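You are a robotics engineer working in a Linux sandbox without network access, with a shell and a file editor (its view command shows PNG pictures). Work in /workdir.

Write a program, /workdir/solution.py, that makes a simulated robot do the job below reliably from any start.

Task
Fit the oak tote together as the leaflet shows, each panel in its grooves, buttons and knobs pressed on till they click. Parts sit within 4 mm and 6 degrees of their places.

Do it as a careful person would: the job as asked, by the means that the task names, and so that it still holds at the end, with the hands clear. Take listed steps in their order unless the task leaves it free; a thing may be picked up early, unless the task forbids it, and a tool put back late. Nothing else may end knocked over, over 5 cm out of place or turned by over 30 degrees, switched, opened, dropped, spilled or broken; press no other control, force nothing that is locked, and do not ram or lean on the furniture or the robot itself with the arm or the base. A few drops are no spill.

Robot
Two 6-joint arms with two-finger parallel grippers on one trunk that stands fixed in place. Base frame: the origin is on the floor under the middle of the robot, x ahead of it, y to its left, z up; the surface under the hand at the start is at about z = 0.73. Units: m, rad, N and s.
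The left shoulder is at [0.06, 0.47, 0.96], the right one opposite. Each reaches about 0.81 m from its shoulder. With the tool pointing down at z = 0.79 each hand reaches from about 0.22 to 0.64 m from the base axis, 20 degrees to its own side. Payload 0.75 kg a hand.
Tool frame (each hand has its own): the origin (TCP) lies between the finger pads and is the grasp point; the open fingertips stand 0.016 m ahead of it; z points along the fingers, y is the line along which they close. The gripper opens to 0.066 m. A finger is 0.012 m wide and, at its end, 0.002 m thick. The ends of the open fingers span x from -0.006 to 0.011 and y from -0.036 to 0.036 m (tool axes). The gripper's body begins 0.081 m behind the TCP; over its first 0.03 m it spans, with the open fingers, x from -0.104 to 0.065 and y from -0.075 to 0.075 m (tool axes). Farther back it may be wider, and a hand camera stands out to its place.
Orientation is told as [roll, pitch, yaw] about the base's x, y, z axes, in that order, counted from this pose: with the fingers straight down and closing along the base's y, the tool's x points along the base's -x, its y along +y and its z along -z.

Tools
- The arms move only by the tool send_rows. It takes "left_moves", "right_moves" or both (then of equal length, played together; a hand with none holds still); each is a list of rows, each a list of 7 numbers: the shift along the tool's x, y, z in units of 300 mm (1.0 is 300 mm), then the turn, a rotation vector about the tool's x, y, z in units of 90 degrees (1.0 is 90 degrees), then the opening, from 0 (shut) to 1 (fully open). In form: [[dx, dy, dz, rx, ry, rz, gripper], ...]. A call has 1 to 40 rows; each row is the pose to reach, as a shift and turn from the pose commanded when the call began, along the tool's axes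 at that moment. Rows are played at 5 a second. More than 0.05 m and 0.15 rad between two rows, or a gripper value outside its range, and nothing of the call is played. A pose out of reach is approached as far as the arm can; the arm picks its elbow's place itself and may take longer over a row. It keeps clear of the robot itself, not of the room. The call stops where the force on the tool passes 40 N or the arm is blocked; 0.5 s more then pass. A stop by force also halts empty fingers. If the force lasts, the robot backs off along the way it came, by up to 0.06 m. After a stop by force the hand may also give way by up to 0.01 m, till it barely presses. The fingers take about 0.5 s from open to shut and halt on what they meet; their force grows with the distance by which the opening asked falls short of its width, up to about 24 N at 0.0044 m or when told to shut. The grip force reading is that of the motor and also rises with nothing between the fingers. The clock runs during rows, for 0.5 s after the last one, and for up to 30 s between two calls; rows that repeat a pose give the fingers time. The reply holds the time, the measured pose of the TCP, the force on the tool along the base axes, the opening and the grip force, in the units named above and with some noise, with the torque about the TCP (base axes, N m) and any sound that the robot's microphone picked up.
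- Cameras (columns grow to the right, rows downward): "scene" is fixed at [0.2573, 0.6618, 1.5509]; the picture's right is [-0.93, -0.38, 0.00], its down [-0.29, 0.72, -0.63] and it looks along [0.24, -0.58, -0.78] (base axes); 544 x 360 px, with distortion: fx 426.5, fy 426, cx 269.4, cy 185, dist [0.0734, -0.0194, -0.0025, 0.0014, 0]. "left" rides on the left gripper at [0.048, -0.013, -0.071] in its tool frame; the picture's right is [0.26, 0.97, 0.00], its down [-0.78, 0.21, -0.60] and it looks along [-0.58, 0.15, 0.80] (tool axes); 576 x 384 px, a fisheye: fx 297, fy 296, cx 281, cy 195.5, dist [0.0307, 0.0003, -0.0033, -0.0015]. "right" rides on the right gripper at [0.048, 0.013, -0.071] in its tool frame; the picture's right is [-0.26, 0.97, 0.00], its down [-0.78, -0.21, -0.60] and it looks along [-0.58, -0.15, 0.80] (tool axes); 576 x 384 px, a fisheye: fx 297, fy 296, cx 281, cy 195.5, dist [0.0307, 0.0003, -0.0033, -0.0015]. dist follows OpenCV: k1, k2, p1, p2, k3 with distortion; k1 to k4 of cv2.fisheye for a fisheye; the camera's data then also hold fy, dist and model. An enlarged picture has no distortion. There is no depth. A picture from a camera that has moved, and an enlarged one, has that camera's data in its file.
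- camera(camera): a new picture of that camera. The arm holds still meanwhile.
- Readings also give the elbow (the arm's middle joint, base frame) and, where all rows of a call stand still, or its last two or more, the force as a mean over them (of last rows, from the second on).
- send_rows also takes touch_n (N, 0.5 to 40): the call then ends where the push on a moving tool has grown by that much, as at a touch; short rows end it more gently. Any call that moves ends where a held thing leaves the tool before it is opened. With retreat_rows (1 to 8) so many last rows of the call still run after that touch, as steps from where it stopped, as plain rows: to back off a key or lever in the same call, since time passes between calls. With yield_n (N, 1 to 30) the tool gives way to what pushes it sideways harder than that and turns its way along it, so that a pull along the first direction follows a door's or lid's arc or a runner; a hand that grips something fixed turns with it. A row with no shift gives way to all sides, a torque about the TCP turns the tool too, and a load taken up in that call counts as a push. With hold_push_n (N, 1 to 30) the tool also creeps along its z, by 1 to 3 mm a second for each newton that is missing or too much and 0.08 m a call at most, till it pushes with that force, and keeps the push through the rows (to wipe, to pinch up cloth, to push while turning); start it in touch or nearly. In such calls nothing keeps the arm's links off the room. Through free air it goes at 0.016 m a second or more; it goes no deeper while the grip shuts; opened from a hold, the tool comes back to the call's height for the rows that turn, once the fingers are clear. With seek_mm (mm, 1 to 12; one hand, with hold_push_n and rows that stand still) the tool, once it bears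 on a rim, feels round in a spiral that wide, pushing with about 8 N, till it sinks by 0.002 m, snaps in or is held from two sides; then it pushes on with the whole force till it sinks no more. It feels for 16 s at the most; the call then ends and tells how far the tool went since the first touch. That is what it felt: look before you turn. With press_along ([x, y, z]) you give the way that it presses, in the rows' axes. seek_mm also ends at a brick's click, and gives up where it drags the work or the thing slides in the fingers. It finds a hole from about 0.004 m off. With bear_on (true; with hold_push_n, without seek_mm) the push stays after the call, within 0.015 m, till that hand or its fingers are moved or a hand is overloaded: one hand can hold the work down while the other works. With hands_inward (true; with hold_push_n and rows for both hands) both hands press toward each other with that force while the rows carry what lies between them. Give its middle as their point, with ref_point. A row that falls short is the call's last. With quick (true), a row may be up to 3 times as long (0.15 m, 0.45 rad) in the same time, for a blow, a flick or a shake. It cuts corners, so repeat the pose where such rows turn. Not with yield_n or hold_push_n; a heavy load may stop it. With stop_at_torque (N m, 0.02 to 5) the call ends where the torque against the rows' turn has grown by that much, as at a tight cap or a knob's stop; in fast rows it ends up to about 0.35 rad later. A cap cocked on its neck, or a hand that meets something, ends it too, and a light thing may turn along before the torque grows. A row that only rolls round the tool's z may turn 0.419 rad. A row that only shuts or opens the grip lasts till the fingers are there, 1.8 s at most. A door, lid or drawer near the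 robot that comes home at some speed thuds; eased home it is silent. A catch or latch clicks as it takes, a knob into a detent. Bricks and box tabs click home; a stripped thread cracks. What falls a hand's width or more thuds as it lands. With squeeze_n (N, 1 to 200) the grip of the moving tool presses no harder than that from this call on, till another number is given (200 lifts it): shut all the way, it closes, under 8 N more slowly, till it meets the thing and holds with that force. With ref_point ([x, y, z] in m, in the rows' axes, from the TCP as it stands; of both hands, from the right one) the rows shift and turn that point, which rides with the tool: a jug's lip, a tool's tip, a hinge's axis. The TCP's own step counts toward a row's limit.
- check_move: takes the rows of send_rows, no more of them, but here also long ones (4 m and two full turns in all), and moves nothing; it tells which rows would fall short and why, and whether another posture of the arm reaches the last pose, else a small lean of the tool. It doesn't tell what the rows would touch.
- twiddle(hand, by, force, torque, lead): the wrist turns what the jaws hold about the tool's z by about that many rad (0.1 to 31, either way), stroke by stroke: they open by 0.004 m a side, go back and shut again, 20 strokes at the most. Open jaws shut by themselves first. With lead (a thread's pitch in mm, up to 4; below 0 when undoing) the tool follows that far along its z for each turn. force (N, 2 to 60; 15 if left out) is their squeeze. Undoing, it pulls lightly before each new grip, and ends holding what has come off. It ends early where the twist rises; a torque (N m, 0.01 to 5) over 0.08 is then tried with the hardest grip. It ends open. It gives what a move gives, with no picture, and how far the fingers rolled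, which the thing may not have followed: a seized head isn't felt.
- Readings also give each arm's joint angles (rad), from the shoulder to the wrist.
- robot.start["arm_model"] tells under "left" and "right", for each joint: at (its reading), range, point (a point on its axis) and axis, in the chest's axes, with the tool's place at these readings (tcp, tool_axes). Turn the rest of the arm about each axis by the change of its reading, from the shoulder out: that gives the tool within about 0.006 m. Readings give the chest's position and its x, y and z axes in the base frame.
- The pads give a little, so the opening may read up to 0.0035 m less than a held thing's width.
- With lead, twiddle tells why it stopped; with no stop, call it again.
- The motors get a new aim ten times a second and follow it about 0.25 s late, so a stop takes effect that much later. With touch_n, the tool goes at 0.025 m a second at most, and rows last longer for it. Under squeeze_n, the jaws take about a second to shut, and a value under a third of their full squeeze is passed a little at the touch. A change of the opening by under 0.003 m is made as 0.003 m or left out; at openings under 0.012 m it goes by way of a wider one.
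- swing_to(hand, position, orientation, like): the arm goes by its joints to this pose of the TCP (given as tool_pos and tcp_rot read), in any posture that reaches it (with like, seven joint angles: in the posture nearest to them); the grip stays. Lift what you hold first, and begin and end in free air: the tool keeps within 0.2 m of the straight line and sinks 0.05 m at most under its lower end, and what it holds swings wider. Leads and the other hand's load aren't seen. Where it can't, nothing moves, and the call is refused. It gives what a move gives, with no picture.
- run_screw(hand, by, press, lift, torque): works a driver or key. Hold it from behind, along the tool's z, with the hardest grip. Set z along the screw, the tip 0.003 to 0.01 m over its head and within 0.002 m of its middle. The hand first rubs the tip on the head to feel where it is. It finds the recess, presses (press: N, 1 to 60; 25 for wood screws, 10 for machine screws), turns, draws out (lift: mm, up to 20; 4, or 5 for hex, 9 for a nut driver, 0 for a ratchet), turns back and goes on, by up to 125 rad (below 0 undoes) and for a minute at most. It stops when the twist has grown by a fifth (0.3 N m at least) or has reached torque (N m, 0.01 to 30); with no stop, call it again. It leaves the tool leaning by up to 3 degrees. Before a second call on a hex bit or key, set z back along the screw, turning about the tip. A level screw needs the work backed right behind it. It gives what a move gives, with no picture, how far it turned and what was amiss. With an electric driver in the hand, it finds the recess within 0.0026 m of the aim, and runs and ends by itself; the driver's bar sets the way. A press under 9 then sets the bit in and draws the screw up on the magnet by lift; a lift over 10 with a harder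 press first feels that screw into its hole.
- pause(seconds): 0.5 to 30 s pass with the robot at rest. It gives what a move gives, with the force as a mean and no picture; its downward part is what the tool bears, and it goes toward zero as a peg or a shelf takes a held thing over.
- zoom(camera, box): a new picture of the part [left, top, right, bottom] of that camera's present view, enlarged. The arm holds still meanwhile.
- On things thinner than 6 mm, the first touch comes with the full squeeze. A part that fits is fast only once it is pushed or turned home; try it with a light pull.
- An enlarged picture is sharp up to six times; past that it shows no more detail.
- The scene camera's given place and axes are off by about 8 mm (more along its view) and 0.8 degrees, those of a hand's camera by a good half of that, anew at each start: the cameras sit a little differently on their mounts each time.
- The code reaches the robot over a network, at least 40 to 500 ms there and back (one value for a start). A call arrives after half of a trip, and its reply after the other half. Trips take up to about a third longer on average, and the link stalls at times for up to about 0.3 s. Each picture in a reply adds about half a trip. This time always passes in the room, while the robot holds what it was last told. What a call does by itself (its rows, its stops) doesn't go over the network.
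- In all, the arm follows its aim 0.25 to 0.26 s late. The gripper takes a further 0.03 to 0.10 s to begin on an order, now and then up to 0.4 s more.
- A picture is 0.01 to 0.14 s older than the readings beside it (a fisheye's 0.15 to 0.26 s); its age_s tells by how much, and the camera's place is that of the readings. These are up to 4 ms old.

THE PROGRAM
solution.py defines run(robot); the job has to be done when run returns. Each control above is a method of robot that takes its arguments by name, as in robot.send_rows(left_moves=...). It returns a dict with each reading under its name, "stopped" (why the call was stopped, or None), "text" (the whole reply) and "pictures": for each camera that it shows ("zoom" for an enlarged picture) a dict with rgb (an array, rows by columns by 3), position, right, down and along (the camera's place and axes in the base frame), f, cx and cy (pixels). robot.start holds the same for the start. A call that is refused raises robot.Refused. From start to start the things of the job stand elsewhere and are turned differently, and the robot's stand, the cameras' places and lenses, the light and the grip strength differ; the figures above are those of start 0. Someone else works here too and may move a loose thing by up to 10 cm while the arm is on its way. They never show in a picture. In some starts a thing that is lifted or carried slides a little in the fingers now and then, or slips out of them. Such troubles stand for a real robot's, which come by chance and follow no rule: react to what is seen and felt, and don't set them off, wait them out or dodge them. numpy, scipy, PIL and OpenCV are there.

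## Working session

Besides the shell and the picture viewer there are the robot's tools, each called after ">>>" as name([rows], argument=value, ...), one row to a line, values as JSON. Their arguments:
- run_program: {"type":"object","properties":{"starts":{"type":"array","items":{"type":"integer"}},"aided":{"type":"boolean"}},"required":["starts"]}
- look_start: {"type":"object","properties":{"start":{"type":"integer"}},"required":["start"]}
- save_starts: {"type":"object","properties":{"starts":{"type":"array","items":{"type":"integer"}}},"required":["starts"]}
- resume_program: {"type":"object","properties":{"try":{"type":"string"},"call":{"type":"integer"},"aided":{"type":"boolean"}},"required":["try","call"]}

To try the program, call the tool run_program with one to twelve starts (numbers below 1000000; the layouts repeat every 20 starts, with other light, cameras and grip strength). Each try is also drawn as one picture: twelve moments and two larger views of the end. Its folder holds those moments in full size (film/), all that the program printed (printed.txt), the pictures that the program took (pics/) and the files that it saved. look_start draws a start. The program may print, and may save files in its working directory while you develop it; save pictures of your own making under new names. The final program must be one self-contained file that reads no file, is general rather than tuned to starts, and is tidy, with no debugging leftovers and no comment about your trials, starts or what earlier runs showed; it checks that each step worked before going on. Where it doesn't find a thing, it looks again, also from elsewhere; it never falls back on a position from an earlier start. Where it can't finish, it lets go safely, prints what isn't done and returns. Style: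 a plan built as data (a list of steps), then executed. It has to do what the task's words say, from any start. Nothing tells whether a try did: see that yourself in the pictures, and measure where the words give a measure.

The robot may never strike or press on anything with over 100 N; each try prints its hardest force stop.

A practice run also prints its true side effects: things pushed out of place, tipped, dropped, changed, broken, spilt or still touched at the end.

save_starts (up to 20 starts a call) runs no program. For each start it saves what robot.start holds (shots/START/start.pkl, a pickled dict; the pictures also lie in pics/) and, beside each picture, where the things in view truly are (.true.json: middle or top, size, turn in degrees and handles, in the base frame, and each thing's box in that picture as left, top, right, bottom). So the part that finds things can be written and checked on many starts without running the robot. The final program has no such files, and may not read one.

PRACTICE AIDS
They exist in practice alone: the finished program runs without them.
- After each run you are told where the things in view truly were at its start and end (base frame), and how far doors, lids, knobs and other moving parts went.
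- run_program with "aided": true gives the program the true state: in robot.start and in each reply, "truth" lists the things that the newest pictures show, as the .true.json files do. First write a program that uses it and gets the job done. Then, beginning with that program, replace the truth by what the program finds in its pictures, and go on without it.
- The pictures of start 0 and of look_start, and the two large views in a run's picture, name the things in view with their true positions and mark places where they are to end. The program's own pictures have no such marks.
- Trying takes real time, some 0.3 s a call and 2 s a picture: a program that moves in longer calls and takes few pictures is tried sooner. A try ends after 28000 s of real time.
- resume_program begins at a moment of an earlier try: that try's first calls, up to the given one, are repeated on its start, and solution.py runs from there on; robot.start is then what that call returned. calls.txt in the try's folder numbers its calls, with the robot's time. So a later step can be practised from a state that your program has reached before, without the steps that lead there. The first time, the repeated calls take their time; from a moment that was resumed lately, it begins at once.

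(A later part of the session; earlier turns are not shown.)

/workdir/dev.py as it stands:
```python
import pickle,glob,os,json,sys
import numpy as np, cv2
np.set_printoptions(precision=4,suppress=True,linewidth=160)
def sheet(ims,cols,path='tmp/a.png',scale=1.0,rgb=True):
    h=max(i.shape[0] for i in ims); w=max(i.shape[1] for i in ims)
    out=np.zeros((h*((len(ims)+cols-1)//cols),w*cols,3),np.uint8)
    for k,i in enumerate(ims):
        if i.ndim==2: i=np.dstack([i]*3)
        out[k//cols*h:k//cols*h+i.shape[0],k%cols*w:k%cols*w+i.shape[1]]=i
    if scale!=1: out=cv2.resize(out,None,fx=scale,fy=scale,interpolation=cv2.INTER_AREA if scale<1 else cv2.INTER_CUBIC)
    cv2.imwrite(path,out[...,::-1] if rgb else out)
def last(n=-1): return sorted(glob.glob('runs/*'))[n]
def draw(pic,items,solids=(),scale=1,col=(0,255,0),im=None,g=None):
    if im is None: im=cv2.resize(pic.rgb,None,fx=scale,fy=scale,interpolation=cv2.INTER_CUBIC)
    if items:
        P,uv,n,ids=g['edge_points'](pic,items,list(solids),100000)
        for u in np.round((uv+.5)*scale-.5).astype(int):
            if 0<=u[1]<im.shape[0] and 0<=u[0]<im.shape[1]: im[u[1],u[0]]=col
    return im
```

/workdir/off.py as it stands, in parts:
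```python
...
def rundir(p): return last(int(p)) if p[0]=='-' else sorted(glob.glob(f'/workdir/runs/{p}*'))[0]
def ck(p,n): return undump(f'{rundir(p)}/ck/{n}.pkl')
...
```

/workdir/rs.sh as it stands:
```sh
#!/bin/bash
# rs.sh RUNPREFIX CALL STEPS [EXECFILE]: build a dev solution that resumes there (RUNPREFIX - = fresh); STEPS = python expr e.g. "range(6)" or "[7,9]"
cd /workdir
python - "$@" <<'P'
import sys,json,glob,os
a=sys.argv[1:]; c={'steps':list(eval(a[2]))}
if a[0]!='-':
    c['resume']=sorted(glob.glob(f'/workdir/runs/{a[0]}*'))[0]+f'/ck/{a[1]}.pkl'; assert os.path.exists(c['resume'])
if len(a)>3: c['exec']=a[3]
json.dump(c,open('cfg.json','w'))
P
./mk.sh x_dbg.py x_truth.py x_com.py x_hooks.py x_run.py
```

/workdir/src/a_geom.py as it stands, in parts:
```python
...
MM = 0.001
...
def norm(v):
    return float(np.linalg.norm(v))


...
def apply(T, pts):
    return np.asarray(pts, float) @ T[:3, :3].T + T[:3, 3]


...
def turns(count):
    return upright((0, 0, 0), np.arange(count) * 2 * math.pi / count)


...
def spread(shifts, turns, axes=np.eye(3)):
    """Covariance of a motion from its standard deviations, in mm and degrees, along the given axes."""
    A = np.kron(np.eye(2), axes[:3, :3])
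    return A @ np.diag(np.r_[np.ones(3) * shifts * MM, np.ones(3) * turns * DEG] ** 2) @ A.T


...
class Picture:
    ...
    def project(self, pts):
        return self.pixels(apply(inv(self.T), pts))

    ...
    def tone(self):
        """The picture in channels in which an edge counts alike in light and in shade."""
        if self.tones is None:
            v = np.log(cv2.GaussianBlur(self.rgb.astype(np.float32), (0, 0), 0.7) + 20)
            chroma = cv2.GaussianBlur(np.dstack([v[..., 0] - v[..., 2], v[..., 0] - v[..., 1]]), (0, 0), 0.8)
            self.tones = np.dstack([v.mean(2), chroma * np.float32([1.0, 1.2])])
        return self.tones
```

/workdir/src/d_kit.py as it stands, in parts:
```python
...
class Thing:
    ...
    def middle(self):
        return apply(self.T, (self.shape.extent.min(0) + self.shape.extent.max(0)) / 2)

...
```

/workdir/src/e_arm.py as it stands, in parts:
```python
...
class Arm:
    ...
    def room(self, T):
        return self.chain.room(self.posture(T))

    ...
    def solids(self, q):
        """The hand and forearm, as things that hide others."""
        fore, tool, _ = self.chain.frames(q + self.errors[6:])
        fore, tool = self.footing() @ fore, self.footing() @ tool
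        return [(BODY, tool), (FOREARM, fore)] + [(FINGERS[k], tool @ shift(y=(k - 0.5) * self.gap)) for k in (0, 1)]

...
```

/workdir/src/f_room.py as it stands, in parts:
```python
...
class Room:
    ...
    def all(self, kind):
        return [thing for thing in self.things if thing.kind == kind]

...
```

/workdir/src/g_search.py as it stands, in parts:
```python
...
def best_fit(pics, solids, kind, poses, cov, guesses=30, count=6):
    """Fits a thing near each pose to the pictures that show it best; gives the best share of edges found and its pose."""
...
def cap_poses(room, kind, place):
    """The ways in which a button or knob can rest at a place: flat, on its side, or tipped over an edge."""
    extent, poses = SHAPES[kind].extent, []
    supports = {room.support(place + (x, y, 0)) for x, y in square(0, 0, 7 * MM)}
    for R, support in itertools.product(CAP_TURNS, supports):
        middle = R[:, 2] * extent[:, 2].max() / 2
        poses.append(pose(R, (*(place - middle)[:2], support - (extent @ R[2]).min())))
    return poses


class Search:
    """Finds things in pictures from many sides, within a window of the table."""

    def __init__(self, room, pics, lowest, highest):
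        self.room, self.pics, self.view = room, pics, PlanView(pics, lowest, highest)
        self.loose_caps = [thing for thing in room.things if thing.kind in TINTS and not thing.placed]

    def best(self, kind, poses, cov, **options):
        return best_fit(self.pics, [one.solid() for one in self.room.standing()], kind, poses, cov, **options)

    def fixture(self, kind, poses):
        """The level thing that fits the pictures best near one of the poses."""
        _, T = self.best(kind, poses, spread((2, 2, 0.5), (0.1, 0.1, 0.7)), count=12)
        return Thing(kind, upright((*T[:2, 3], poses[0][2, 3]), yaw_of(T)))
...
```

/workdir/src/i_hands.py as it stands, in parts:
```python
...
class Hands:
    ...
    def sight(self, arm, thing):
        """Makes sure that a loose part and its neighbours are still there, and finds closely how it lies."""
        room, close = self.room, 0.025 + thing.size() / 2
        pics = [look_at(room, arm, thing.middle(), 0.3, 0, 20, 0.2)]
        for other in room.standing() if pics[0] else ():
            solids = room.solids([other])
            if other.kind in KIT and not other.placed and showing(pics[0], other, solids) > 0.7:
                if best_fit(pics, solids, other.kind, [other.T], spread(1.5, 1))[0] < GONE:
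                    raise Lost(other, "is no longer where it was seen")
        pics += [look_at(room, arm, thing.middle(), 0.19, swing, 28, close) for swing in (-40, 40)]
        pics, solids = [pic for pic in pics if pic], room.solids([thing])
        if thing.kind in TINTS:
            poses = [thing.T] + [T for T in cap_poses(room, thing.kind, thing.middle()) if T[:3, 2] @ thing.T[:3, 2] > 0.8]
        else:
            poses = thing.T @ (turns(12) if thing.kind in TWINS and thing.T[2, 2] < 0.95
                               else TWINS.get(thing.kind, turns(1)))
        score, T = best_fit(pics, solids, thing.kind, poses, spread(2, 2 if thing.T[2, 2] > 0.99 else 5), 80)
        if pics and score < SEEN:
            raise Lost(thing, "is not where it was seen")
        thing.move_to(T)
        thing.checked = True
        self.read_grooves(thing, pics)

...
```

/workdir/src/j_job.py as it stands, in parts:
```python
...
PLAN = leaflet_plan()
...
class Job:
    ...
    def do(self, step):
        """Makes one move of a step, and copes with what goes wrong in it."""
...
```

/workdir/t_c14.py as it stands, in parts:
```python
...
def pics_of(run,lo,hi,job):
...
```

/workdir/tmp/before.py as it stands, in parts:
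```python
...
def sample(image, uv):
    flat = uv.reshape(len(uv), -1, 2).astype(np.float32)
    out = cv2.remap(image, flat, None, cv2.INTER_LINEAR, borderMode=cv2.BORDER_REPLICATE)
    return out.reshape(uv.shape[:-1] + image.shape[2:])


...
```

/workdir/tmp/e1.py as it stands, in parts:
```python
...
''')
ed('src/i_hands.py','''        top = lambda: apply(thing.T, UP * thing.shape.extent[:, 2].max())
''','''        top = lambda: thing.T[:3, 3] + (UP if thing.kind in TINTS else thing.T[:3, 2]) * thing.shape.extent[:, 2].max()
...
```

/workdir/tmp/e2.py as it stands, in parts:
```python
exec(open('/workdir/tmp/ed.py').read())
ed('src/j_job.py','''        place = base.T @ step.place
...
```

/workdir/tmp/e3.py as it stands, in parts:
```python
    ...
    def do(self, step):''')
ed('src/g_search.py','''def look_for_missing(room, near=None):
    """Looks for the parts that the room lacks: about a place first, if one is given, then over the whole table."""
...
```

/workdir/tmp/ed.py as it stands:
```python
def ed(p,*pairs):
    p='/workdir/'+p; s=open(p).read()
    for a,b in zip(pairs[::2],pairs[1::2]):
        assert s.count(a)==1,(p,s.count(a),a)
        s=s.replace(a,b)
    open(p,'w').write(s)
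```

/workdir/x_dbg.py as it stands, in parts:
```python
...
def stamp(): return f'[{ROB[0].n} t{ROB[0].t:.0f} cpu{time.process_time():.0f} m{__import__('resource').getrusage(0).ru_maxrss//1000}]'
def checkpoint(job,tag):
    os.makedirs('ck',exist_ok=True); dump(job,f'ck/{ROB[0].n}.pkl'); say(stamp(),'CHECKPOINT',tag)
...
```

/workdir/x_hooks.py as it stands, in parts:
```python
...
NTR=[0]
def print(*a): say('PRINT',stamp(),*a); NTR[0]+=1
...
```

>>> run_program(starts=[201,206,211,215])

```text
start 201: the program ran to its end; ended at 4849 s after 1997 calls; force stops 0; side effects: tt button3 on the floor; tt knob0 on the floor; picture: runs/052_start201/film.png
truly, at the start (base frame, m): corner post middle [0.571, 0.217, 0.787], turned -99.0 degrees; corner post middle [0.44, 0.457, 0.754], turned 147.0 degrees; corner post middle [0.629, 0.241, 0.787], turned -39.0 degrees; corner post middle [0.271, 0.362, 0.778], turned -55.0 degrees; tall post middle [0.52, 0.225, 0.835], turned -90.0 degrees; tall post middle [0.52, 0.291, 0.835], turned -90.0 degrees; ply panel middle [0.335, -0.23, 0.778], turned -90.0 degrees; ply panel middle [0.381, -0.23, 0.778], turned -90.0 degrees; ply panel middle [0.427, -0.23, 0.778], turned -90.0 degrees; ply panel middle [0.473, -0.23, 0.778], turned -90.0 degrees; ply panel middle [0.519, -0.23, 0.778], turned -90.0 degrees; ply panel middle [0.565, -0.23, 0.778], turned -90.0 degrees; carrying bar middle [0.342, -0.07, 0.749], turned 112.0 degrees; red button middle [0.409, 0.186, 0.748], turned -28.0 degrees; red button middle [0.303, 0.288, 0.748], turned 88.0 degrees; red button middle [0.605, 0.359, 0.748], turned 87.0 degrees
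truly, at the end (base frame, m): corner post middle [0.544, 0.127, 0.791], turned 180.0 degrees; corner post middle [0.544, -0.105, 0.791], turned 90.0 degrees; corner post middle [0.428, 0.127, 0.791], turned -90.0 degrees; corner post middle [0.428, -0.105, 0.791], turned 0.0 degrees; tall post middle [0.428, 0.011, 0.835], turned -90.0 degrees; tall post middle [0.544, 0.011, 0.835], turned -89.0 degrees; ply panel middle [0.486, -0.105, 0.794], turned 0.0 degrees; ply panel middle [0.487, 0.127, 0.794], turned -1.0 degrees; ply panel middle [0.544, -0.047, 0.794], turned 90.0 degrees; ply panel middle [0.544, 0.069, 0.794], turned -90.0 degrees; ply panel middle [0.428, -0.047, 0.794], turned -90.0 degrees; ply panel middle [0.428, 0.07, 0.794], turned -90.0 degrees; carrying bar middle [0.486, 0.011, 0.909], turned 0.0 degrees; red button middle [0.544, 0.127, 0.84], turned 47.0 degrees; red button middle [0.428, 0.127, 0.84], turned 99.0 degrees; red button middle [0.544, -0.105, 0.84], turned 82.0 degrees
DONE [1997 t4849 cpu489 m396] [17] 5 ['near right button', 'near knob']

start 206: the program ran to its end; ended at 5976 s after 2259 calls; force stops 0; side effects: none; picture: runs/052_start206/film.png
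truly, at the start (base frame, m): corner post middle [0.311, -0.111, 0.778], turned -104.0 degrees; corner post middle [0.373, 0.067, 0.787], turned -168.0 degrees; corner post middle [0.459, 0.304, 0.787], turned 41.0 degrees; corner post middle [0.584, 0.341, 0.787], turned -34.0 degrees; tall post middle [0.57, 0.175, 0.835], turned -90.0 degrees; tall post middle [0.57, 0.241, 0.835], turned -90.0 degrees; ply panel middle [0.385, -0.28, 0.778], turned -90.0 degrees; ply panel middle [0.431, -0.28, 0.778], turned -90.0 degrees; ply panel middle [0.477, -0.28, 0.778], turned -90.0 degrees; ply panel middle [0.523, -0.28, 0.778], turned -90.0 degrees; ply panel middle [0.569, -0.28, 0.778], turned -90.0 degrees; ply panel middle [0.615, -0.28, 0.778], turned -90.0 degrees; carrying bar middle [0.385, -0.04, 0.749], turned -88.0 degrees; red button middle [0.322, 0.217, 0.745], turned 171.0 degrees; red button middle [0.664, 0.317, 0.748], turned 105.0 degrees; red button middle [0.344, 0.152, 0.748], turned -141.0 degrees
truly, at the end (base frame, m): corner post middle [0.591, -0.154, 0.791], turned 91.0 degrees; corner post middle [0.473, 0.077, 0.791], turned -89.0 degrees; corner post middle [0.589, 0.078, 0.791], turned -180.0 degrees; corner post middle [0.475, -0.156, 0.791], turned 1.0 degrees; tall post middle [0.59, -0.038, 0.835], turned 91.0 degrees; tall post middle [0.474, -0.039, 0.835], turned -91.0 degrees; ply panel middle [0.473, 0.019, 0.794], turned -89.0 degrees; ply panel middle [0.59, -0.096, 0.794], turned -89.0 degrees; ply panel middle [0.589, 0.02, 0.794], turned -89.0 degrees; ply panel middle [0.53, 0.078, 0.794], turned 1.0 degrees; ply panel middle [0.474, -0.097, 0.794], turned -90.0 degrees; ply panel middle [0.532, -0.155, 0.794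], turned -179.0 degrees; carrying bar middle [0.532, -0.039, 0.909], turned -179.0 degrees; red button middle [0.589, 0.078, 0.84], turned -73.0 degrees; red button middle [0.473, 0.077, 0.84], turned 152.0 degrees; red button middle [0.591, -0.154, 0.84], turned -127.0 degrees
DONE [2259 t5975 cpu754 m368] [30] 5 ['far right button', 'near knob']

start 211: the program ran to its end; ended at 6314 s after 3415 calls; force stops 0; side effects: tt handle on the floor; picture: runs/052_start211/film.png
truly, at the start (base frame, m): corner post middle [0.308, 0.007, 0.787], turned -101.0 degrees; corner post middle [0.431, 0.19, 0.787], turned -3.0 degrees; corner post middle [0.595, 0.07, 0.787], turned -124.0 degrees; corner post middle [0.38, 0.423, 0.778], turned -122.0 degrees; tall post middle [0.52, 0.225, 0.835], turned -90.0 degrees; tall post middle [0.52, 0.291, 0.835], turned -90.0 degrees; ply panel middle [0.335, -0.23, 0.778], turned -90.0 degrees; ply panel middle [0.381, -0.23, 0.778], turned -90.0 degrees; ply panel middle [0.427, -0.23, 0.778], turned -90.0 degrees; ply panel middle [0.473, -0.23, 0.778], turned -90.0 degrees; ply panel middle [0.519, -0.23, 0.778], turned -90.0 degrees; ply panel middle [0.565, -0.23, 0.778], turned -90.0 degrees; carrying bar middle [0.255, -0.174, 0.743], turned 87.0 degrees; red button middle [0.462, 0.427, 0.739], turned -177.0 degrees; red button middle [0.646, 0.331, 0.746], turned -142.0 degrees; red button middle [0.341, 0.155, 0.748], turned 84.0 degrees
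truly, at the end (base frame, m): corner post middle [0.545, 0.14, 0.791], turned -175.0 degrees; corner post middle [0.556, -0.092, 0.791], turned 93.0 degrees; corner post middle [0.441, -0.097, 0.791], turned 3.0 degrees; corner post middle [0.429, 0.134, 0.791], turned -87.0 degrees; tall post middle [0.435, 0.019, 0.835], turned -87.0 degrees; tall post middle [0.55, 0.024, 0.835], turned -87.0 degrees; ply panel middle [0.499, -0.095, 0.794], turned 3.0 degrees; ply panel middle [0.438, -0.039, 0.794], turned 93.0 degrees; ply panel middle [0.488, 0.137, 0.794], turned 2.0 degrees; ply panel middle [0.548, 0.083, 0.794], turned -88.0 degrees; ply panel middle [0.432, 0.077, 0.794], turned -87.0 degrees; ply panel middle [0.553, -0.033, 0.794], turned -87.0 degrees; carrying bar middle [0.276, -0.03, 0.04], turned -169.0 degrees; red button middle [0.545, 0.14, 0.84], turned -82.0 degrees; red button middle [0.604, -0.014, 0.748], turned 0.0 degrees; red button middle [0.429, 0.134, 0.84], turned -3.0 degrees
DONE [3415 t6314 cpu1019 m395] [38] 8 ['far right button', 'near right button', 'bar']

start 215: the program ran to its end; ended at 2877 s after 1423 calls; force stops 0; side effects: none; picture: runs/052_start215/film.png
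truly, at the start (base frame, m): corner post middle [0.34, -0.071, 0.787], turned -82.0 degrees; corner post middle [0.405, 0.376, 0.787], turned 133.0 degrees; corner post middle [0.346, 0.378, 0.787], turned -74.0 degrees; corner post middle [0.326, 0.166, 0.787], turned 76.0 degrees; tall post middle [0.52, 0.225, 0.835], turned -90.0 degrees; tall post middle [0.52, 0.291, 0.835], turned -90.0 degrees; ply panel middle [0.335, -0.23, 0.778], turned -90.0 degrees; ply panel middle [0.381, -0.23, 0.778], turned -90.0 degrees; ply panel middle [0.427, -0.23, 0.778], turned -90.0 degrees; ply panel middle [0.473, -0.23, 0.778], turned -90.0 degrees; ply panel middle [0.519, -0.23, 0.778], turned -90.0 degrees; ply panel middle [0.565, -0.23, 0.778], turned -90.0 degrees; carrying bar middle [0.32, 0.03, 0.749], turned -82.0 degrees; red button middle [0.577, 0.416, 0.746], turned -24.0 degrees; red button middle [0.273, 0.274, 0.745], turned -76.0 degrees; red button middle [0.514, 0.417, 0.745], turned 111.0 degrees
truly, at the end (base frame, m): corner post middle [0.538, -0.106, 0.791], turned 91.0 degrees; corner post middle [0.422, 0.126, 0.791], turned -90.0 degrees; corner post middle [0.422, -0.106, 0.791], turned 0.0 degrees; corner post middle [0.538, 0.126, 0.791], turned -180.0 degrees; tall post middle [0.422, 0.01, 0.835], turned -90.0 degrees; tall post middle [0.538, 0.01, 0.835], turned -89.0 degrees; ply panel middle [0.422, 0.068, 0.794], turned -90.0 degrees; ply panel middle [0.538, -0.048, 0.794], turned 90.0 degrees; ply panel middle [0.538, 0.069, 0.794], turned -90.0 degrees; ply panel middle [0.481, -0.106, 0.794], turned 0.0 degrees; ply panel middle [0.481, 0.126, 0.794], turned 0.0 degrees; ply panel middle [0.422, -0.049, 0.794], turned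 -90.0 degrees; carrying bar middle [0.479, 0.009, 0.909], turned -180.0 degrees; red button middle [0.422, 0.126, 0.84], turned 90.0 degrees; red button middle [0.538, -0.106, 0.84], turned -1.0 degrees; red button middle [0.422, -0.106, 0.84], turned -24.0 degrees
DONE [1423 t2877 cpu431 m412] [21] 6 []
```

```bash
cd /workdir; for r in runs/052*; do echo "== $r"; grep "STAGED\|NUDGE\|GAVE\|searched.*found \[(\|PRINT" $r/out.txt | grep -v "staged drop\|not between the fingers" | sed 's/ cpu[0-9]* m[0-9]*//; s/ t[0-9]*\]/]/; s/array//g; s/corner post/cp/g; s/searched {[^}]*} //; s/  */ /g' | awk '{k=$0; sub(/\[[0-9]*\]/,"",k); if(k!=p) print; p=k}' | cut -c1-120 | head -48; done
```

```text
== runs/052_start201
PRINT [637] right end panel: the panel has slipped in the fingers
[742] STAGED DROP button [415. 19. 966.]
[906] STAGED DROP button [343. 219. 855.]
[917] found [('button', ([342., 220., 769.]), 1)]
PRINT [1028] near left button: the button has slipped in the fingers
[1042] found [('button', ([349., 225., 768.]), 2)]
PRINT [1237] near right button: no button was to be seen
GAVE UP the near right button failed too often
[1330] STAGED DROP bar [403. -9. 979.]
[1380] found [('bar', ([ 324., -142., 766.]), 90)]
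PRINT [1437] bar: the bar has slipped in the fingers
[1454] found [('bar', ([280., 1., 752.]), 91)]
[1588] STAGED DROP knob [ 382. -209. 843.]
[1599] found [('knob', ([ 363., -243., 752.]), 177)]
[1758] STAGED DROP knob [ 289. -116. 834.]
PRINT [1921] near knob: no knob was to be seen
GAVE UP the near knob failed too often
== runs/052_start206
[677] STAGED DROP button [ 584. -159. 900.]
PRINT [814] far right button: the button has slipped in the fingers
[829] found [('button', ([ 350., -178., 747.]), 0)]
PRINT [976] far right button: the button has slipped in the fingers
[1078] found [('button', ([ 378., -168., 747.]), 1)]
PRINT [1163] far right button: the button is not where it was seen
[1172] found [('button', ([ 420., -218., 747.]), 3)]
PRINT [1319] far right button: the button has slipped in the fingers
[1417] found [('button', ([ 344., -172., 747.]), 1)]
PRINT [1566] far right button: the far right post does not show in its place
[1567] STAGED DROP button [ 552. -217. 938.]
[1579] found [('button', ([ 552., -218., 746.]), 1)]
PRINT [1663] far right post: the cp is not in its place
GAVE UP the far right button failed too often
[1858] STAGED DROP button [550. 153. 873.]
[1869] found [('button', ([551., 153., 767.]), 2)]
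[2001] STAGED DROP button [ 525. -192. 868.]
[2012] found [('button', ([ 520., -193., 747.]), 3)]
[2181] STAGED DROP knob [ 564. -77. 1000.]
[2192] found [('button', ([ 493., -192., 754.]), 82), ('knob', ([561., -80., 771.]), 2)]
PRINT [2259] near knob: no grasp brings a knob to its place
GAVE UP the near knob failed too often
== runs/052_start211
[649] STAGED DROP button [630. 120. 944.]
[660] found [('button', ([649., 131., 745.]), 88)]
PRINT [666] far left button: the button is not where it was seen
[674] found [('button', ([654., 124., 746.]), 26)]
PRINT [695] far left button: the button has slipped in the fingers
[737] STAGED DROP button [ 537. -112. 901.]
[748] found [('button', ([ 551., -157., 754.]), 2)]
PRINT [944] far right button: the far right button does not go in
[958] found [('button', ([299., 64., 754.]), 2)]
PRINT [1142] far right button: the far right button does not go in
PRINT [1276] far right button: the button has slipped in the fingers
[1400] found [('button', ([299., -18., 754.]), 3)]
PRINT [1426] far right button: the button has slipped in the fingers
PRINT [1590] far right button: the far right button does not go in
PRINT [1679] far right button: the button has slipped in the fingers
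[1694] found [('button', ([298., 70., 754.]), 2)]
PRINT [1738] far right button: the button has slipped in the fingers
GAVE UP the far right button failed too often
PRINT [1738] near left button: no free way for the right hand
PRINT [1777] near left button: the button has slipped in the fingers
[1887] STAGED DROP button [322. 107. 954.]
[1898] found [('button', ([287., 147., 749.]), 1)]
[1953] STAGED DROP button [568. -12. 978.]
[1964] found [('button', ([601., -15., 753.]), 3)]
PRINT [2096] near right button: the button has slipped in the fingers
[2111] found [('button', ([300., 23., 754.]), 1)]
PRINT [2127] near right button: the button has slipped in the fingers
PRINT [2267] near right button: the near right button does not go in
[2283] found [('button', ([301., -17., 754.]), 3)]
PRINT [2497] near right button: the near right button does not go in
PRINT [2555] near right button: the button has slipped in the fingers
[2731] found [('button', ([299., -18., 754.]), 3)]
PRINT [2745] near right button: the button has slipped in the fingers
GAVE UP the near right button failed too often
[2747] STAGED DROP button [369. -49. 936.]
[2758] found [('button', ([ 362., -114., 748.]), 1)]
[2774] STAGED DROP bar [269. -32. 890.]
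PRINT [2944] bar: no bar was to be seen
GAVE UP the bar failed too often
[3037] STAGED DROP knob [ 543. 8. 1007.]
[3048] found [('knob', ([519., -22., 772.]), 92)]
[3263] STAGED DROP knob [357. -33. 951.]
[3275] found [('knob', ([390., 13., 753.]), 93)]
== runs/052_start215
[695] STAGED DROP button [360. 82. 782.]
[708] found [('button', ([370., 82., 747.]), 1)]
[774] STAGED DROP button [563. 319. 862.]
[785] found [('button', ([592., 280., 752.]), 1)]
PRINT [800] near left button: the left hand did not get hold of the button
PRINT [847] near left button: the button has slipped in the fingers
[877] found [('button', ([346., 234., 767.]), 177)]
[933] STAGED DROP button [335. 44. 951.]
[944] found [('button', ([369., 86., 752.]), 2)]
PRINT [996] near right button: the button has slipped in the fingers
[1010] found [('button', ([341., 232., 773.]), 1)]
PRINT [1024] near right button: the button has slipped in the fingers
[1092] found [('button', ([347., 229., 776.]), 51)]
PRINT [1101] near right button: the button is not where it was seen
[1110] found [('button', ([346., 229., 774.]), 92)]
[1174] STAGED DROP bar [319. 61. 878.]
[1185] found [('bar', ([318., 43., 748.]), 0)]
[1243] STAGED DROP knob [ 528. -197. 915.]
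[1254] found [('knob', ([ 529., -216., 753.]), 92)]
[1342] STAGED DROP knob [360. -55. 874.]
[1355] found [('knob', ([357., -62., 752.]), 0)]
```

```bash
cd /workdir; for r in 052_start211 052_start206 052_start215 052_start201; do grep "sight button\|sight knob" runs/$r/out.txt | sed 's/ t[0-9]* cpu[0-9]* m[0-9]*//' | awk -v r=$r '{print r, $0}' | cut -c10-110 | sed -n 2,9p; done; grep -n "button\|knob\|BUTTON\|KNOB" src/d_kit.py | cut -c1-220; grep -n "def turned\|def lathe\|def revol" -A22 src/*.py | cut -c1-170 | head -50
```

```text
211 [666] sight button [0. 0. 0.] 0deg tilt 88 0.20 v[186, 187, 188]
211 [680] sight button [ 0.5 -1.  -0.5] 3deg tilt 1 0.59 v[189, 190, 191]
211 [726] sight button [-0.2  0.4  0.2] 3deg tilt 1 0.60 v[206, 207, 208]
211 [754] sight button [-0.1  0.6 -0.4] 4deg tilt 1 0.62 v[211, 212, 213]
211 [1757] sight button [-0.  -0.1  5.3] 52deg tilt 1 0.56 v[412, 413, 414]
211 [1904] sight button [ 0.2 -0.5  0.1] 1deg tilt 0 0.70 v[445, 446, 447]
211 [1941] sight button [ 3.5  0.6 -1. ] 7deg tilt 28 0.76 v[458, 459, 460]
211 [1972] sight button [ 1.3 -1.4 -0.8] 52deg tilt 16 0.48 v[463, 464, 465]
206 [668] sight button [0.2 0.5 0.7] 4deg tilt 2 0.62 v[186, 187, 188]
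206 [771] sight button [ 0.2 -0.3  0.1] 2deg tilt 1 0.60 v[191, 192, 193]
206 [795] sight button [0.3 0.6 0.4] 2deg tilt 2 0.49 v[197, 198, 199]
206 [912] sight button [-0.4  0.6  0.2] 1deg tilt 1 0.53 v[206, 207, 208]
206 [1160] sight button [-0.5  0.3  1. ] 1deg tilt 1 0.70 v[244, 245, 246]
206 [1254] sight button [-0.4  0.6  0.8] 4deg tilt 1 0.55 v[249, 250, 251]
206 [1500] sight button [-0.3  0.7  0.9] 1deg tilt 1 0.64 v[282, 283, 284]
206 [1849] sight button [ 0.4  0.2 -0.4] 3deg tilt 2 0.57 v[319, 320, 321]
215 [686] sight button [0.7 0.4 0.3] 6deg tilt 27 0.53 v[188, 189, 190]
215 [715] sight button [-1.   1.2  1.4] 2deg tilt 2 0.63 v[193, 194, 195]
215 [759] sight button [ 1.1  0.3 -0.1] 50deg tilt 32 0.63 v[206, 207, 208]
215 [791] sight button [ 0.2 -0.2  0.4] 1deg tilt 1 0.49 v[212, 213, 214]
215 [807] sight button [ 0.2 -0.6 -1.1] 2deg tilt 1 0.50 v[216, 217, 218]
215 [883] sight button [0.8 0.4 0.8] 5deg tilt 33 0.66 v[235, 236, 237]
215 [923] sight button [ 0.1 -0.   0.9] 2deg tilt 176 0.46 v[248, 249, 250]
215 [950] sight button [-0.3 -0.6  0.3] 2deg tilt 4 0.50 v[253, 254, 255]
201 [733] sight button [-0.4  0.4  0.2] 2deg tilt 1 0.73 v[195, 196, 197]
201 [838] sight button [ 0.1 -0.3 -0.1] 1deg tilt 1 0.66 v[200, 201, 202]
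201 [862] sight button [-0.3  1.8  0. ] 45deg tilt 1 0.57 v[206, 207, 208]
201 [897] sight button [ 0.3 -0.3  0.4] 1deg tilt 1 0.71 v[219, 220, 221]
201 [1000] sight button [ 0.3 -0.5 -0.3] 1deg tilt 1 0.60 v[224, 225, 226]
201 [1124] sight button [ 0.1 -0.3  0.4] 1deg tilt 1 0.67 v[235, 236, 237]
201 [1578] sight knob [0.7 0.3 0.3] 2deg tilt 0 0.43 v[273, 274, 275]
201 [1681] sight knob [0.7 1.1 0.1] 1deg tilt 1 0.51 v[278, 279, 280]
13:BUTTON_PROFILE = np.array([(15.1, 0), (15.9, 0.8), (15.9, 11.7), (12.8, 16), (7.7, 17.9)]) * MM
14:KNOB_PROFILE = np.array([(12.4, 0), (13.4, 1), (13.4, 20), (10.4, 23.9), (5.4, 25.9)]) * MM
52:    """A button or knob; origin in the middle of its underside."""
103:    "button": cap_shape(BUTTON_PROFILE),
104:    "knob": cap_shape(KNOB_PROFILE),
src/c_fit.py:50:    def lathe(self, profile):
src/c_fit.py-51-        """A convex body of revolution about the z axis, from (radius, height) pairs."""
src/c_fit.py-52-        a = np.arange(48) * math.pi / 24
src/c_fit.py-53-        skin = np.array([[r * math.cos(t), r * math.sin(t), z] for r, z in profile for t in a])
src/c_fit.py-54-        self.skins.append(skin)
src/c_fit.py-55-        return self.hull(skin[::4])
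src/c_fit.py-56-
src/c_fit.py-57-    def core(self, lo, hi):
src/c_fit.py-58-        self.cores = np.vstack([self.cores, [[lo, hi]]])
src/c_fit.py-59-        self.extent = np.vstack([self.extent, list(itertools.product(*zip(lo, hi)))])
src/c_fit.py-60-        return self
src/c_fit.py-61-
src/c_fit.py-62-    def fill(self, lo, hi):
src/c_fit.py-63-        self.bulk += Boxes.between([lo, hi])
src/c_fit.py-64-        return self
src/c_fit.py-65-
src/c_fit.py-66-    def block(self, lo, hi):
src/c_fit.py-67-        corners = [(lo[0], lo[1]), (hi[0], lo[1]), (hi[0], hi[1]), (lo[0], hi[1])]
src/c_fit.py-68-        return self.prism(corners, lo[2], hi[2]).core(lo, hi).fill(lo, hi)
src/c_fit.py-69-
src/c_fit.py-70-    def edges(self, eye):
src/c_fit.py-71-        """Points, directions and line numbers of the edges as seen from `eye` (shape's frame)."""
src/c_fit.py-72-        parts = [(self.P, self.D, self.id)]
```

```bash
cd /workdir; sed -n 50,60p src/d_kit.py; sed -n 28,49p src/c_fit.py; sed -n 70,84p src/c_fit.py; python - <<'E'
import cv2
from dev import *
L=[('211',211),('211',212),('211',213),('211',214),('206',197),('206',198),('206',199),('206',200),('215',248),('215',249),('215',250),('215',251)]
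sheet([cv2.imread(f'runs/052_start{r}/v{n:03d}.jpg') for r,n in L],4,'tmp/a.png',.55,False)
E
```

```text
def cap_shape(profile):
    """A button or knob; origin in the middle of its underside."""
    shape, (r, h) = Shape(1.5 * MM).lathe(profile).ring(0, 0, 0, CAP_HOLE), profile.max(0)
    slab = Boxes.between([(-0.92 * r, -0.39 * r, 0), (0.92 * r, 0.39 * r, h)])
    for k in range(4):
        shape.bulk += slab.at(upright((0, 0, 0), k * math.pi / 4))
    return shape


def board_shape(half, holes, hole):
    def loop(self, corners, z):
        for a, b in zip(corners, corners[1:] + corners[:1]):
            self.line((*a, z), (*b, z))
        return self

    def prism(self, corners, z0, z1):
        for c in corners:
            self.line((*c, z0), (*c, z1))
        return self.loop(corners, z0).loop(corners, z1)

    def ring(self, x, y, z, r):
        n = max(16, int(6.3 * r / self.spacing))
        a = np.arange(n) * 2 * math.pi / n
        return self.add(np.column_stack([x + r * np.cos(a), y + r * np.sin(a), np.full(n, z)]),
                        np.column_stack([-np.sin(a), np.cos(a), 0 * a]), np.arange(n) * 4 // n)

    def hull(self, points):
        planes = ConvexHull(points).equations
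        self.hulls.append(planes[np.unique(np.round(planes, 4), axis=0, return_index=True)[1]])
        self.extent = np.vstack([self.extent, points])
        return self

    def edges(self, eye):
        """Points, directions and line numbers of the edges as seen from `eye` (shape's frame)."""
        parts = [(self.P, self.D, self.id)]
        for k, skin in enumerate(self.skins):
            view = axes_from(skin.mean(0) - eye, unit([0.31, 0.57, 0.76]))
            flat = (skin - eye) @ view
            rim = skin[cv2.convexHull((1000 * flat[:, :2] / flat[:, 2:]).astype(np.float32), returnPoints=False)[:, 0]]
            rim = np.vstack([rim, rim[:1]])
            steps = np.diff(rim, axis=0)
            run = np.r_[0, np.cumsum(np.linalg.norm((steps @ view)[:, :2], axis=1))]
            n = max(24, int(run[-1] / self.spacing))
            at = (np.arange(n) + 0.5) / n * run[-1]
            P = np.column_stack([np.interp(at, run, rim[:, i]) for i in range(3)])
            D = unit(steps[np.searchsorted(run, at) - 1] @ view * [1, 1, 0]) @ view.T
            parts.append((P, D, 500 + 10 * k + np.arange(n) * 8 // n))
```

View /workdir/tmp/a.png

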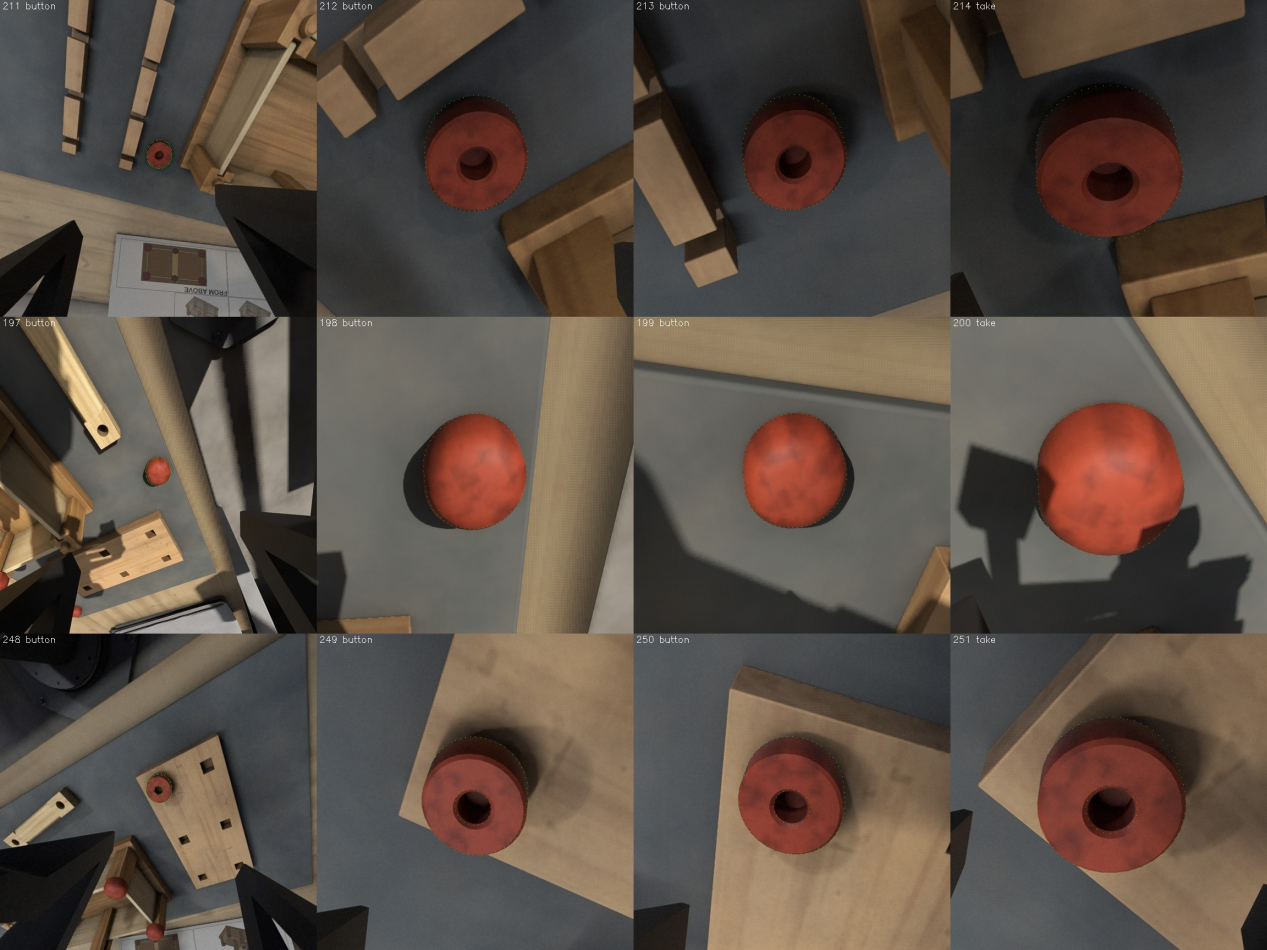

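```bash
cd /workdir; ls -d runs/040* runs/043* runs/048* runs/052* | sed 's/.*start//' | tr '\n' ' '; ls shots | tr '\n' ' '; grep -n "def tone" -A9 src/a_geom.py; grep -n "CAP_HOLE" src/d_kit.py | head -1
```

```text
120 121 122 123 124 125 126 127 128 129 143 144 147 150 152 154 156 157 159 172 199 208 212 201 206 211 215 0 1 10 11 12 13 14 15 16 17 18 19 2 200 205 218 3 4 5 6 7 8 80 83 9 93 94 95 205:    def tone(self):
206-        """The picture in channels in which an edge counts alike in light and in shade."""
207-        if self.tones is None:
208-            v = np.log(cv2.GaussianBlur(self.rgb.astype(np.float32), (0, 0), 0.7) + 20)
209-            chroma = cv2.GaussianBlur(np.dstack([v[..., 0] - v[..., 2], v[..., 0] - v[..., 1]]), (0, 0), 0.8)
210-            self.tones = np.dstack([v.mean(2), chroma * np.float32([1.0, 1.2])])
211-        return self.tones
15:CAP_HOLE = 5.5 * MM
```

>>> save_starts(starts=[199,208,212,201,206,211,215,152,172,144,147,150,154,156,157,159,143,120,121,122])

```text
shots/199: start.pkl, pics/000_scene.true.json, pics/000_right.true.json, pics/000_left.true.json
shots/208: start.pkl, pics/000_scene.true.json, pics/000_right.true.json, pics/000_left.true.json
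shots/212: start.pkl, pics/000_scene.true.json, pics/000_right.true.json, pics/000_left.true.json
shots/201: start.pkl, pics/000_scene.true.json, pics/000_right.true.json, pics/000_left.true.json
shots/206: start.pkl, pics/000_scene.true.json, pics/000_right.true.json, pics/000_left.true.json
shots/211: start.pkl, pics/000_scene.true.json, pics/000_right.true.json, pics/000_left.true.json
shots/215: start.pkl, pics/000_scene.true.json, pics/000_right.true.json, pics/000_left.true.json
shots/152: start.pkl, pics/000_scene.true.json, pics/000_right.true.json, pics/000_left.true.json
shots/172: start.pkl, pics/000_scene.true.json, pics/000_right.true.json, pics/000_left.true.json
shots/144: start.pkl, pics/000_scene.true.json, pics/000_right.true.json, pics/000_left.true.json
shots/147: start.pkl, pics/000_scene.true.json, pics/000_right.true.json, pics/000_left.true.json
shots/150: start.pkl, pics/000_scene.true.json, pics/000_right.true.json, pics/000_left.true.json
shots/154: start.pkl, pics/000_scene.true.json, pics/000_right.true.json, pics/000_left.true.json
shots/156: start.pkl, pics/000_scene.true.json, pics/000_right.true.json, pics/000_left.true.json
shots/157: start.pkl, pics/000_scene.true.json, pics/000_right.true.json, pics/000_left.true.json
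shots/159: start.pkl, pics/000_scene.true.json, pics/000_right.true.json, pics/000_left.true.json
shots/143: start.pkl, pics/000_scene.true.json, pics/000_right.true.json, pics/000_left.true.json
shots/120: start.pkl, pics/000_scene.true.json, pics/000_right.true.json, pics/000_left.true.json
shots/121: start.pkl, pics/000_scene.true.json, pics/000_right.true.json, pics/000_left.true.json
shots/122: start.pkl, pics/000_scene.true.json, pics/000_right.true.json, pics/000_left.true.json
```

```bash
cd /workdir; export OMP_NUM_THREADS=1 OPENBLAS_NUM_THREADS=1; cat > t_c18.py <<'E'
from t_c14 import *
import re
def dips(pics,T):
    rings=turns(12)[:,:3,0]*np.array([3,9])[:,None,None]*MM
    lights=[sample(pic.tone()[...,0],pic.project(apply(T,rings))) for pic in pics]
    return [np.quantile(face,.25)-np.median(bore) for bore,face in lights]
for run in sys.argv[1:]:
    run=os.path.basename(run); out=[]
    for l in open(rundir(run)+'/out.txt'):
        m=re.match(r'\[(\d+).*sight (button|knob).* tilt (\d+) (\S+) v',l)
        if not m or 37<int(m[3])<143 or not os.path.exists(rundir(run)+f'/ck/{m[1]}.pkl'): continue
        c=int(m[1]); job=ck(run,c); room=job.room; pics=pics_of(run,c-9,c,job)[-3:]
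        caps=[t for t in room.all(m[2]) if not t.placed]
        cap=min(caps,key=lambda t:norm(pics[-1].project(t.middle()[None])[0]-288))
        if norm(pics[-1].project(cap.middle()[None])[0]-288)>150: continue
        poses=[T for T in cap_poses(room,cap.kind,cap.middle()) if T[2,2]<-.9]
        sc,T=best_fit(pics,room.solids([cap]),cap.kind,poses,spread(2,5),80); d=dips(pics,T)
        out.append(f'{m[2][0]}{np.median(d):.2f}'+(f'[{c} t{m[3]} {np.round(d,2)}]' if np.median(d)>.08 or int(m[3])>90 else ''))
    print(run[-3:],*out,flush=True)
E
timeout 280 python t_c18.py runs/052_start211 runs/052_start215 runs/048* runs/043_start1{52,72,44,47} runs/040_start120 > tmp/A.txt 2>&1 & timeout 280 python t_c18.py runs/052_start20* runs/043_start1{50,54,56,57,59,43} runs/040_start12[12] > tmp/B.txt 2>&1; wait; cat tmp/A.txt tmp/B.txt | cut -c1-330
```

```text
211 b-0.07 b-0.09 b-0.01 b0.64[754 t1 [0.6 0.6 0.6]] b1.09[1757 t1 [1.  1.2 1.1]] b-0.17 b-0.14 b0.95[1972 t16 [0.9 1.2 0.9]] b0.66[2002 t23 [0.8 0.6 0.7]] b0.57[2029 t23 [0.6 0.6 0.6]] b0.64[2056 t2 [0.7 0.6 0.6]] k-0.21 k-0.17
215 b-0.09 b-0.16 b-0.07 b-0.11 b0.87[791 t1 [0.9 1.3 0.7]] b0.79[807 t1 [0.8 1.2 0.6]] b-0.13 b1.05[923 t176 [1.  1.3 0.6]] b0.93[950 t4 [0.9 1.4 0.6]] k-0.09 k-0.15 k-0.13
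199 b-0.11 b-0.02 b-0.09 b-0.06 b-0.08 b-0.10 k-0.24 k-0.14
208 b-0.20 b-0.06 b-0.13 b-0.10 b-0.13 b-0.05 k-0.11
212 b-0.20 b-0.14 b-0.11 b-0.05 k-0.11
152 b-0.27 b-0.11 b-0.12 b-0.16 k-0.22
172 b-0.14 b-0.10 b-0.13 b-0.09 b-0.08 k-0.18
144 b-0.06 b-0.06 b-0.07 b-0.07 b-0.05 b-0.12 k-0.14 k-0.10
147 b-0.07 b-0.06 b-0.06 b-0.09 b-0.19 b-0.03 k-0.14 k-0.19
Traceback (most recent call last):
  File "/workdir/t_c18.py", line 14, in <module>
    cap=min(caps,key=lambda t:norm(pics[-1].project(t.middle()[None])[0]-288))
  File "/workdir/t_c18.py", line 14, in <lambda>
    cap=min(caps,key=lambda t:norm(pics[-1].project(t.middle()[None])[0]-288))
                                   ~~~~^^^^
IndexError: list index out of range
201 b-0.14 b-0.01 b-0.06 b-0.07 b-0.15 b-0.11 b-0.11 k-0.11 k-0.17 k0.76[1748 t178 [0.8 0.8 0.7]]
206 b-0.30 b-0.32 b-0.18 b-0.06 b-0.04 b-0.05 b-0.07 b-0.06 b-0.05 b-0.09 b-0.09 b-0.13 k-0.18 k-0.20
150 b-0.16 b-0.15 b-0.00 b-0.11 b-0.15 b-0.07 k-0.09 k-0.10
154 b-0.10 k-0.10 b-0.07 b-0.18 b-0.19 b-0.13 b-0.12 k-0.25 k-0.15
156 b-0.12 b-0.12 b-0.07 b-0.07 b-0.17 b-0.10 k-0.17 k-0.12
157 b-0.14 b-0.32 b-0.15 b-0.08 b-0.14 b-0.17 k-0.16 k-0.15 k-0.30 k-0.14
159 b-0.13 b-0.08 b-0.07 b-0.08 b-0.09 b-0.06 k-0.17 k-0.18
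143 b-0.02 b-0.12 b-0.10 b-0.14 b-0.15 b-0.10 k-0.16 k-0.16
Traceback (most recent call last):
  File "/workdir/t_c18.py", line 14, in <module>
    cap=min(caps,key=lambda t:norm(pics[-1].project(t.middle()[None])[0]-288))
  File "/workdir/t_c18.py", line 14, in <lambda>
    cap=min(caps,key=lambda t:norm(pics[-1].project(t.middle()[None])[0]-288))
                                   ~~~~^^^^
IndexError: list index out of range
```

```bash
cd /workdir; export OMP_NUM_THREADS=1 OPENBLAS_NUM_THREADS=1; python - <<'E'
exec(open('/workdir/tmp/ed.py').read())
ed('src/g_search.py','''    return poses


class Search:''','''    return poses


def likely_cap_poses(room, pics, cap):
    """The poses to try for a button or knob: upside down if its dark bore shows on top, else those like its own."""
    poses = [cap.T] + cap_poses(room, cap.kind, cap.middle())
    if pics and cap.T[2, 2] > 0.8:
        _, T = best_fit(pics, room.solids([cap]), cap.kind, [T for T in poses if T[2, 2] < -0.9], spread(2, 5), 80)
        rings = apply(T, np.multiply.outer((3 * MM, 9 * MM), turns(12)[:, :3, 0]))
        lights = [sample(pic.tone()[..., 0], pic.project(rings)) for pic in pics]
        if np.median([np.quantile(face, 0.25) - np.median(bore) for bore, face in lights]) > 0.3:
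            return [T]
    return [T for T in poses if T[:3, 2] @ cap.T[:3, 2] > 0.8]


class Search:''')
ed('src/i_hands.py','''            poses = [thing.T] + [T for T in cap_poses(room, thing.kind, thing.middle()) if T[:3, 2] @ thing.T[:3, 2] > 0.8]
''','''            poses = likely_cap_poses(room, pics, thing)
''')
E
grep -n "def move_to" -A10 src/*.py | cut -c1-160; ls runs/052_start211/ck | sort -n | tr '\n' ' ' | grep -o " 7[0-9][0-9].pkl" | tr -d '\n'; cat > x_e7.py <<'E'
for t in job.room.things: t.judged=None
n=0
while PLAN[13].name not in job.home and n<14: job.do(PLAN[13]); n+=1
checkpoint(job,'end'); builtins.print('DONE',stamp(),NTR,PLAN[13].name in job.home)
E
./rs.sh 052_start211 739 "[13]" x_e7.py
```

```text
src/d_kit.py:148:    def move_to(self, T):
src/d_kit.py-149-        """Takes a new pose, in which the sides may be numbered differently."""
src/d_kit.py-150-        self.T, self.signs = T, np.roll(self.signs, np.argmin(turn_between(T @ turns(4), self.T)))
src/d_kit.py-151-
src/d_kit.py-152-    def misturned(self):
src/d_kit.py-153-        """The number of quarter turns by which the grooves were seen to differ from where they are taken to be."""
src/d_kit.py-154-        return int(np.argmax([sum(np.roll(self.signs, -k)[list(GROOVES.get(self.kind, ()))]) for k in range(4)]))
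src/d_kit.py-155-
src/d_kit.py-156-    def middle(self):
src/d_kit.py-157-        return apply(self.T, (self.shape.extent.min(0) + self.shape.extent.max(0)) / 2)
src/d_kit.py-158-
--
src/j_job.py:212:    def move_tote(self, motion):
src/j_job.py-213-        for part in self.tote.values():
src/j_job.py-214-            part.T = motion @ part.T
src/j_job.py-215-
src/j_job.py-216-    def find_tote(self):
src/j_job.py-217-        """Finds the base board anew, wherever near its last place it has got to."""
src/j_job.py-218-        base = self.tote["base"].T
src/j_job.py-219-        found = search_about(self.room, base[:3, 3], 0.27).board("base", self.floor, BASE_HALF).T
src/j_job.py-220-        self.move_tote(min(found @ turns(2), key=lambda T: turn_between(T, base)) @ inv(base))
src/j_job.py-221-
src/j_job.py-222-    def draw_nearer(self):
 717.pkl 719.pkl 726.pkl 736.pkl 739.pkl 754.pkl 765.pkl18:51:08
```

>>> resume_program(try="052_start211", call=739)

```text
start 211: the program ran to its end; ended at 1734 s after 84 calls; force stops 0; side effects: none; picture: runs/054_start211/film.png
truly, at the start (base frame, m): corner post middle [0.308, 0.007, 0.787], turned -101.0 degrees; corner post middle [0.431, 0.19, 0.787], turned -3.0 degrees; corner post middle [0.595, 0.07, 0.787], turned -124.0 degrees; corner post middle [0.38, 0.423, 0.778], turned -122.0 degrees; tall post middle [0.52, 0.225, 0.835], turned -90.0 degrees; tall post middle [0.52, 0.291, 0.835], turned -90.0 degrees; ply panel middle [0.335, -0.23, 0.778], turned -90.0 degrees; ply panel middle [0.381, -0.23, 0.778], turned -90.0 degrees; ply panel middle [0.427, -0.23, 0.778], turned -90.0 degrees; ply panel middle [0.473, -0.23, 0.778], turned -90.0 degrees; ply panel middle [0.519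, -0.23, 0.778], turned -90.0 degrees; ply panel middle [0.565, -0.23, 0.778], turned -90.0 degrees; carrying bar middle [0.255, -0.174, 0.743], turned 87.0 degrees; red button middle [0.462, 0.427, 0.739], turned -177.0 degrees; red button middle [0.646, 0.331, 0.746], turned -142.0 degrees; red button middle [0.341, 0.155, 0.748], turned 84.0 degrees
truly, at the end (base frame, m): corner post middle [0.538, 0.126, 0.791], turned -178.0 degrees; corner post middle [0.538, -0.106, 0.791], turned 91.0 degrees; corner post middle [0.422, -0.106, 0.791], turned -3.0 degrees; corner post middle [0.422, 0.126, 0.791], turned -87.0 degrees; tall post middle [0.422, 0.01, 0.835], turned -90.0 degrees; tall post middle [0.538, 0.01, 0.835], turned -92.0 degrees; ply panel middle [0.48, -0.107, 0.794], turned 0.0 degrees; ply panel middle [0.422, -0.049, 0.794], turned 91.0 degrees; ply panel middle [0.48, 0.126, 0.794], turned 0.0 degrees; ply panel middle [0.422, 0.069, 0.794], turned -90.0 degrees; ply panel middle [0.538, -0.049, 0.794], turned -90.0 degrees; carrying bar middle [0.255, -0.174, 0.743], turned 87.0 degrees; red button middle [0.538, 0.126, 0.84], turned -84.0 degrees; red button middle [0.538, -0.106, 0.84], turned 86.0 degrees; red button middle [0.553, -0.157, 0.748], turned -62.0 degrees; red button middle [0.659, 0.124, 0.74], turned 58.0 degrees
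DONE [823 t1733 cpu24 m145] [0] True
```

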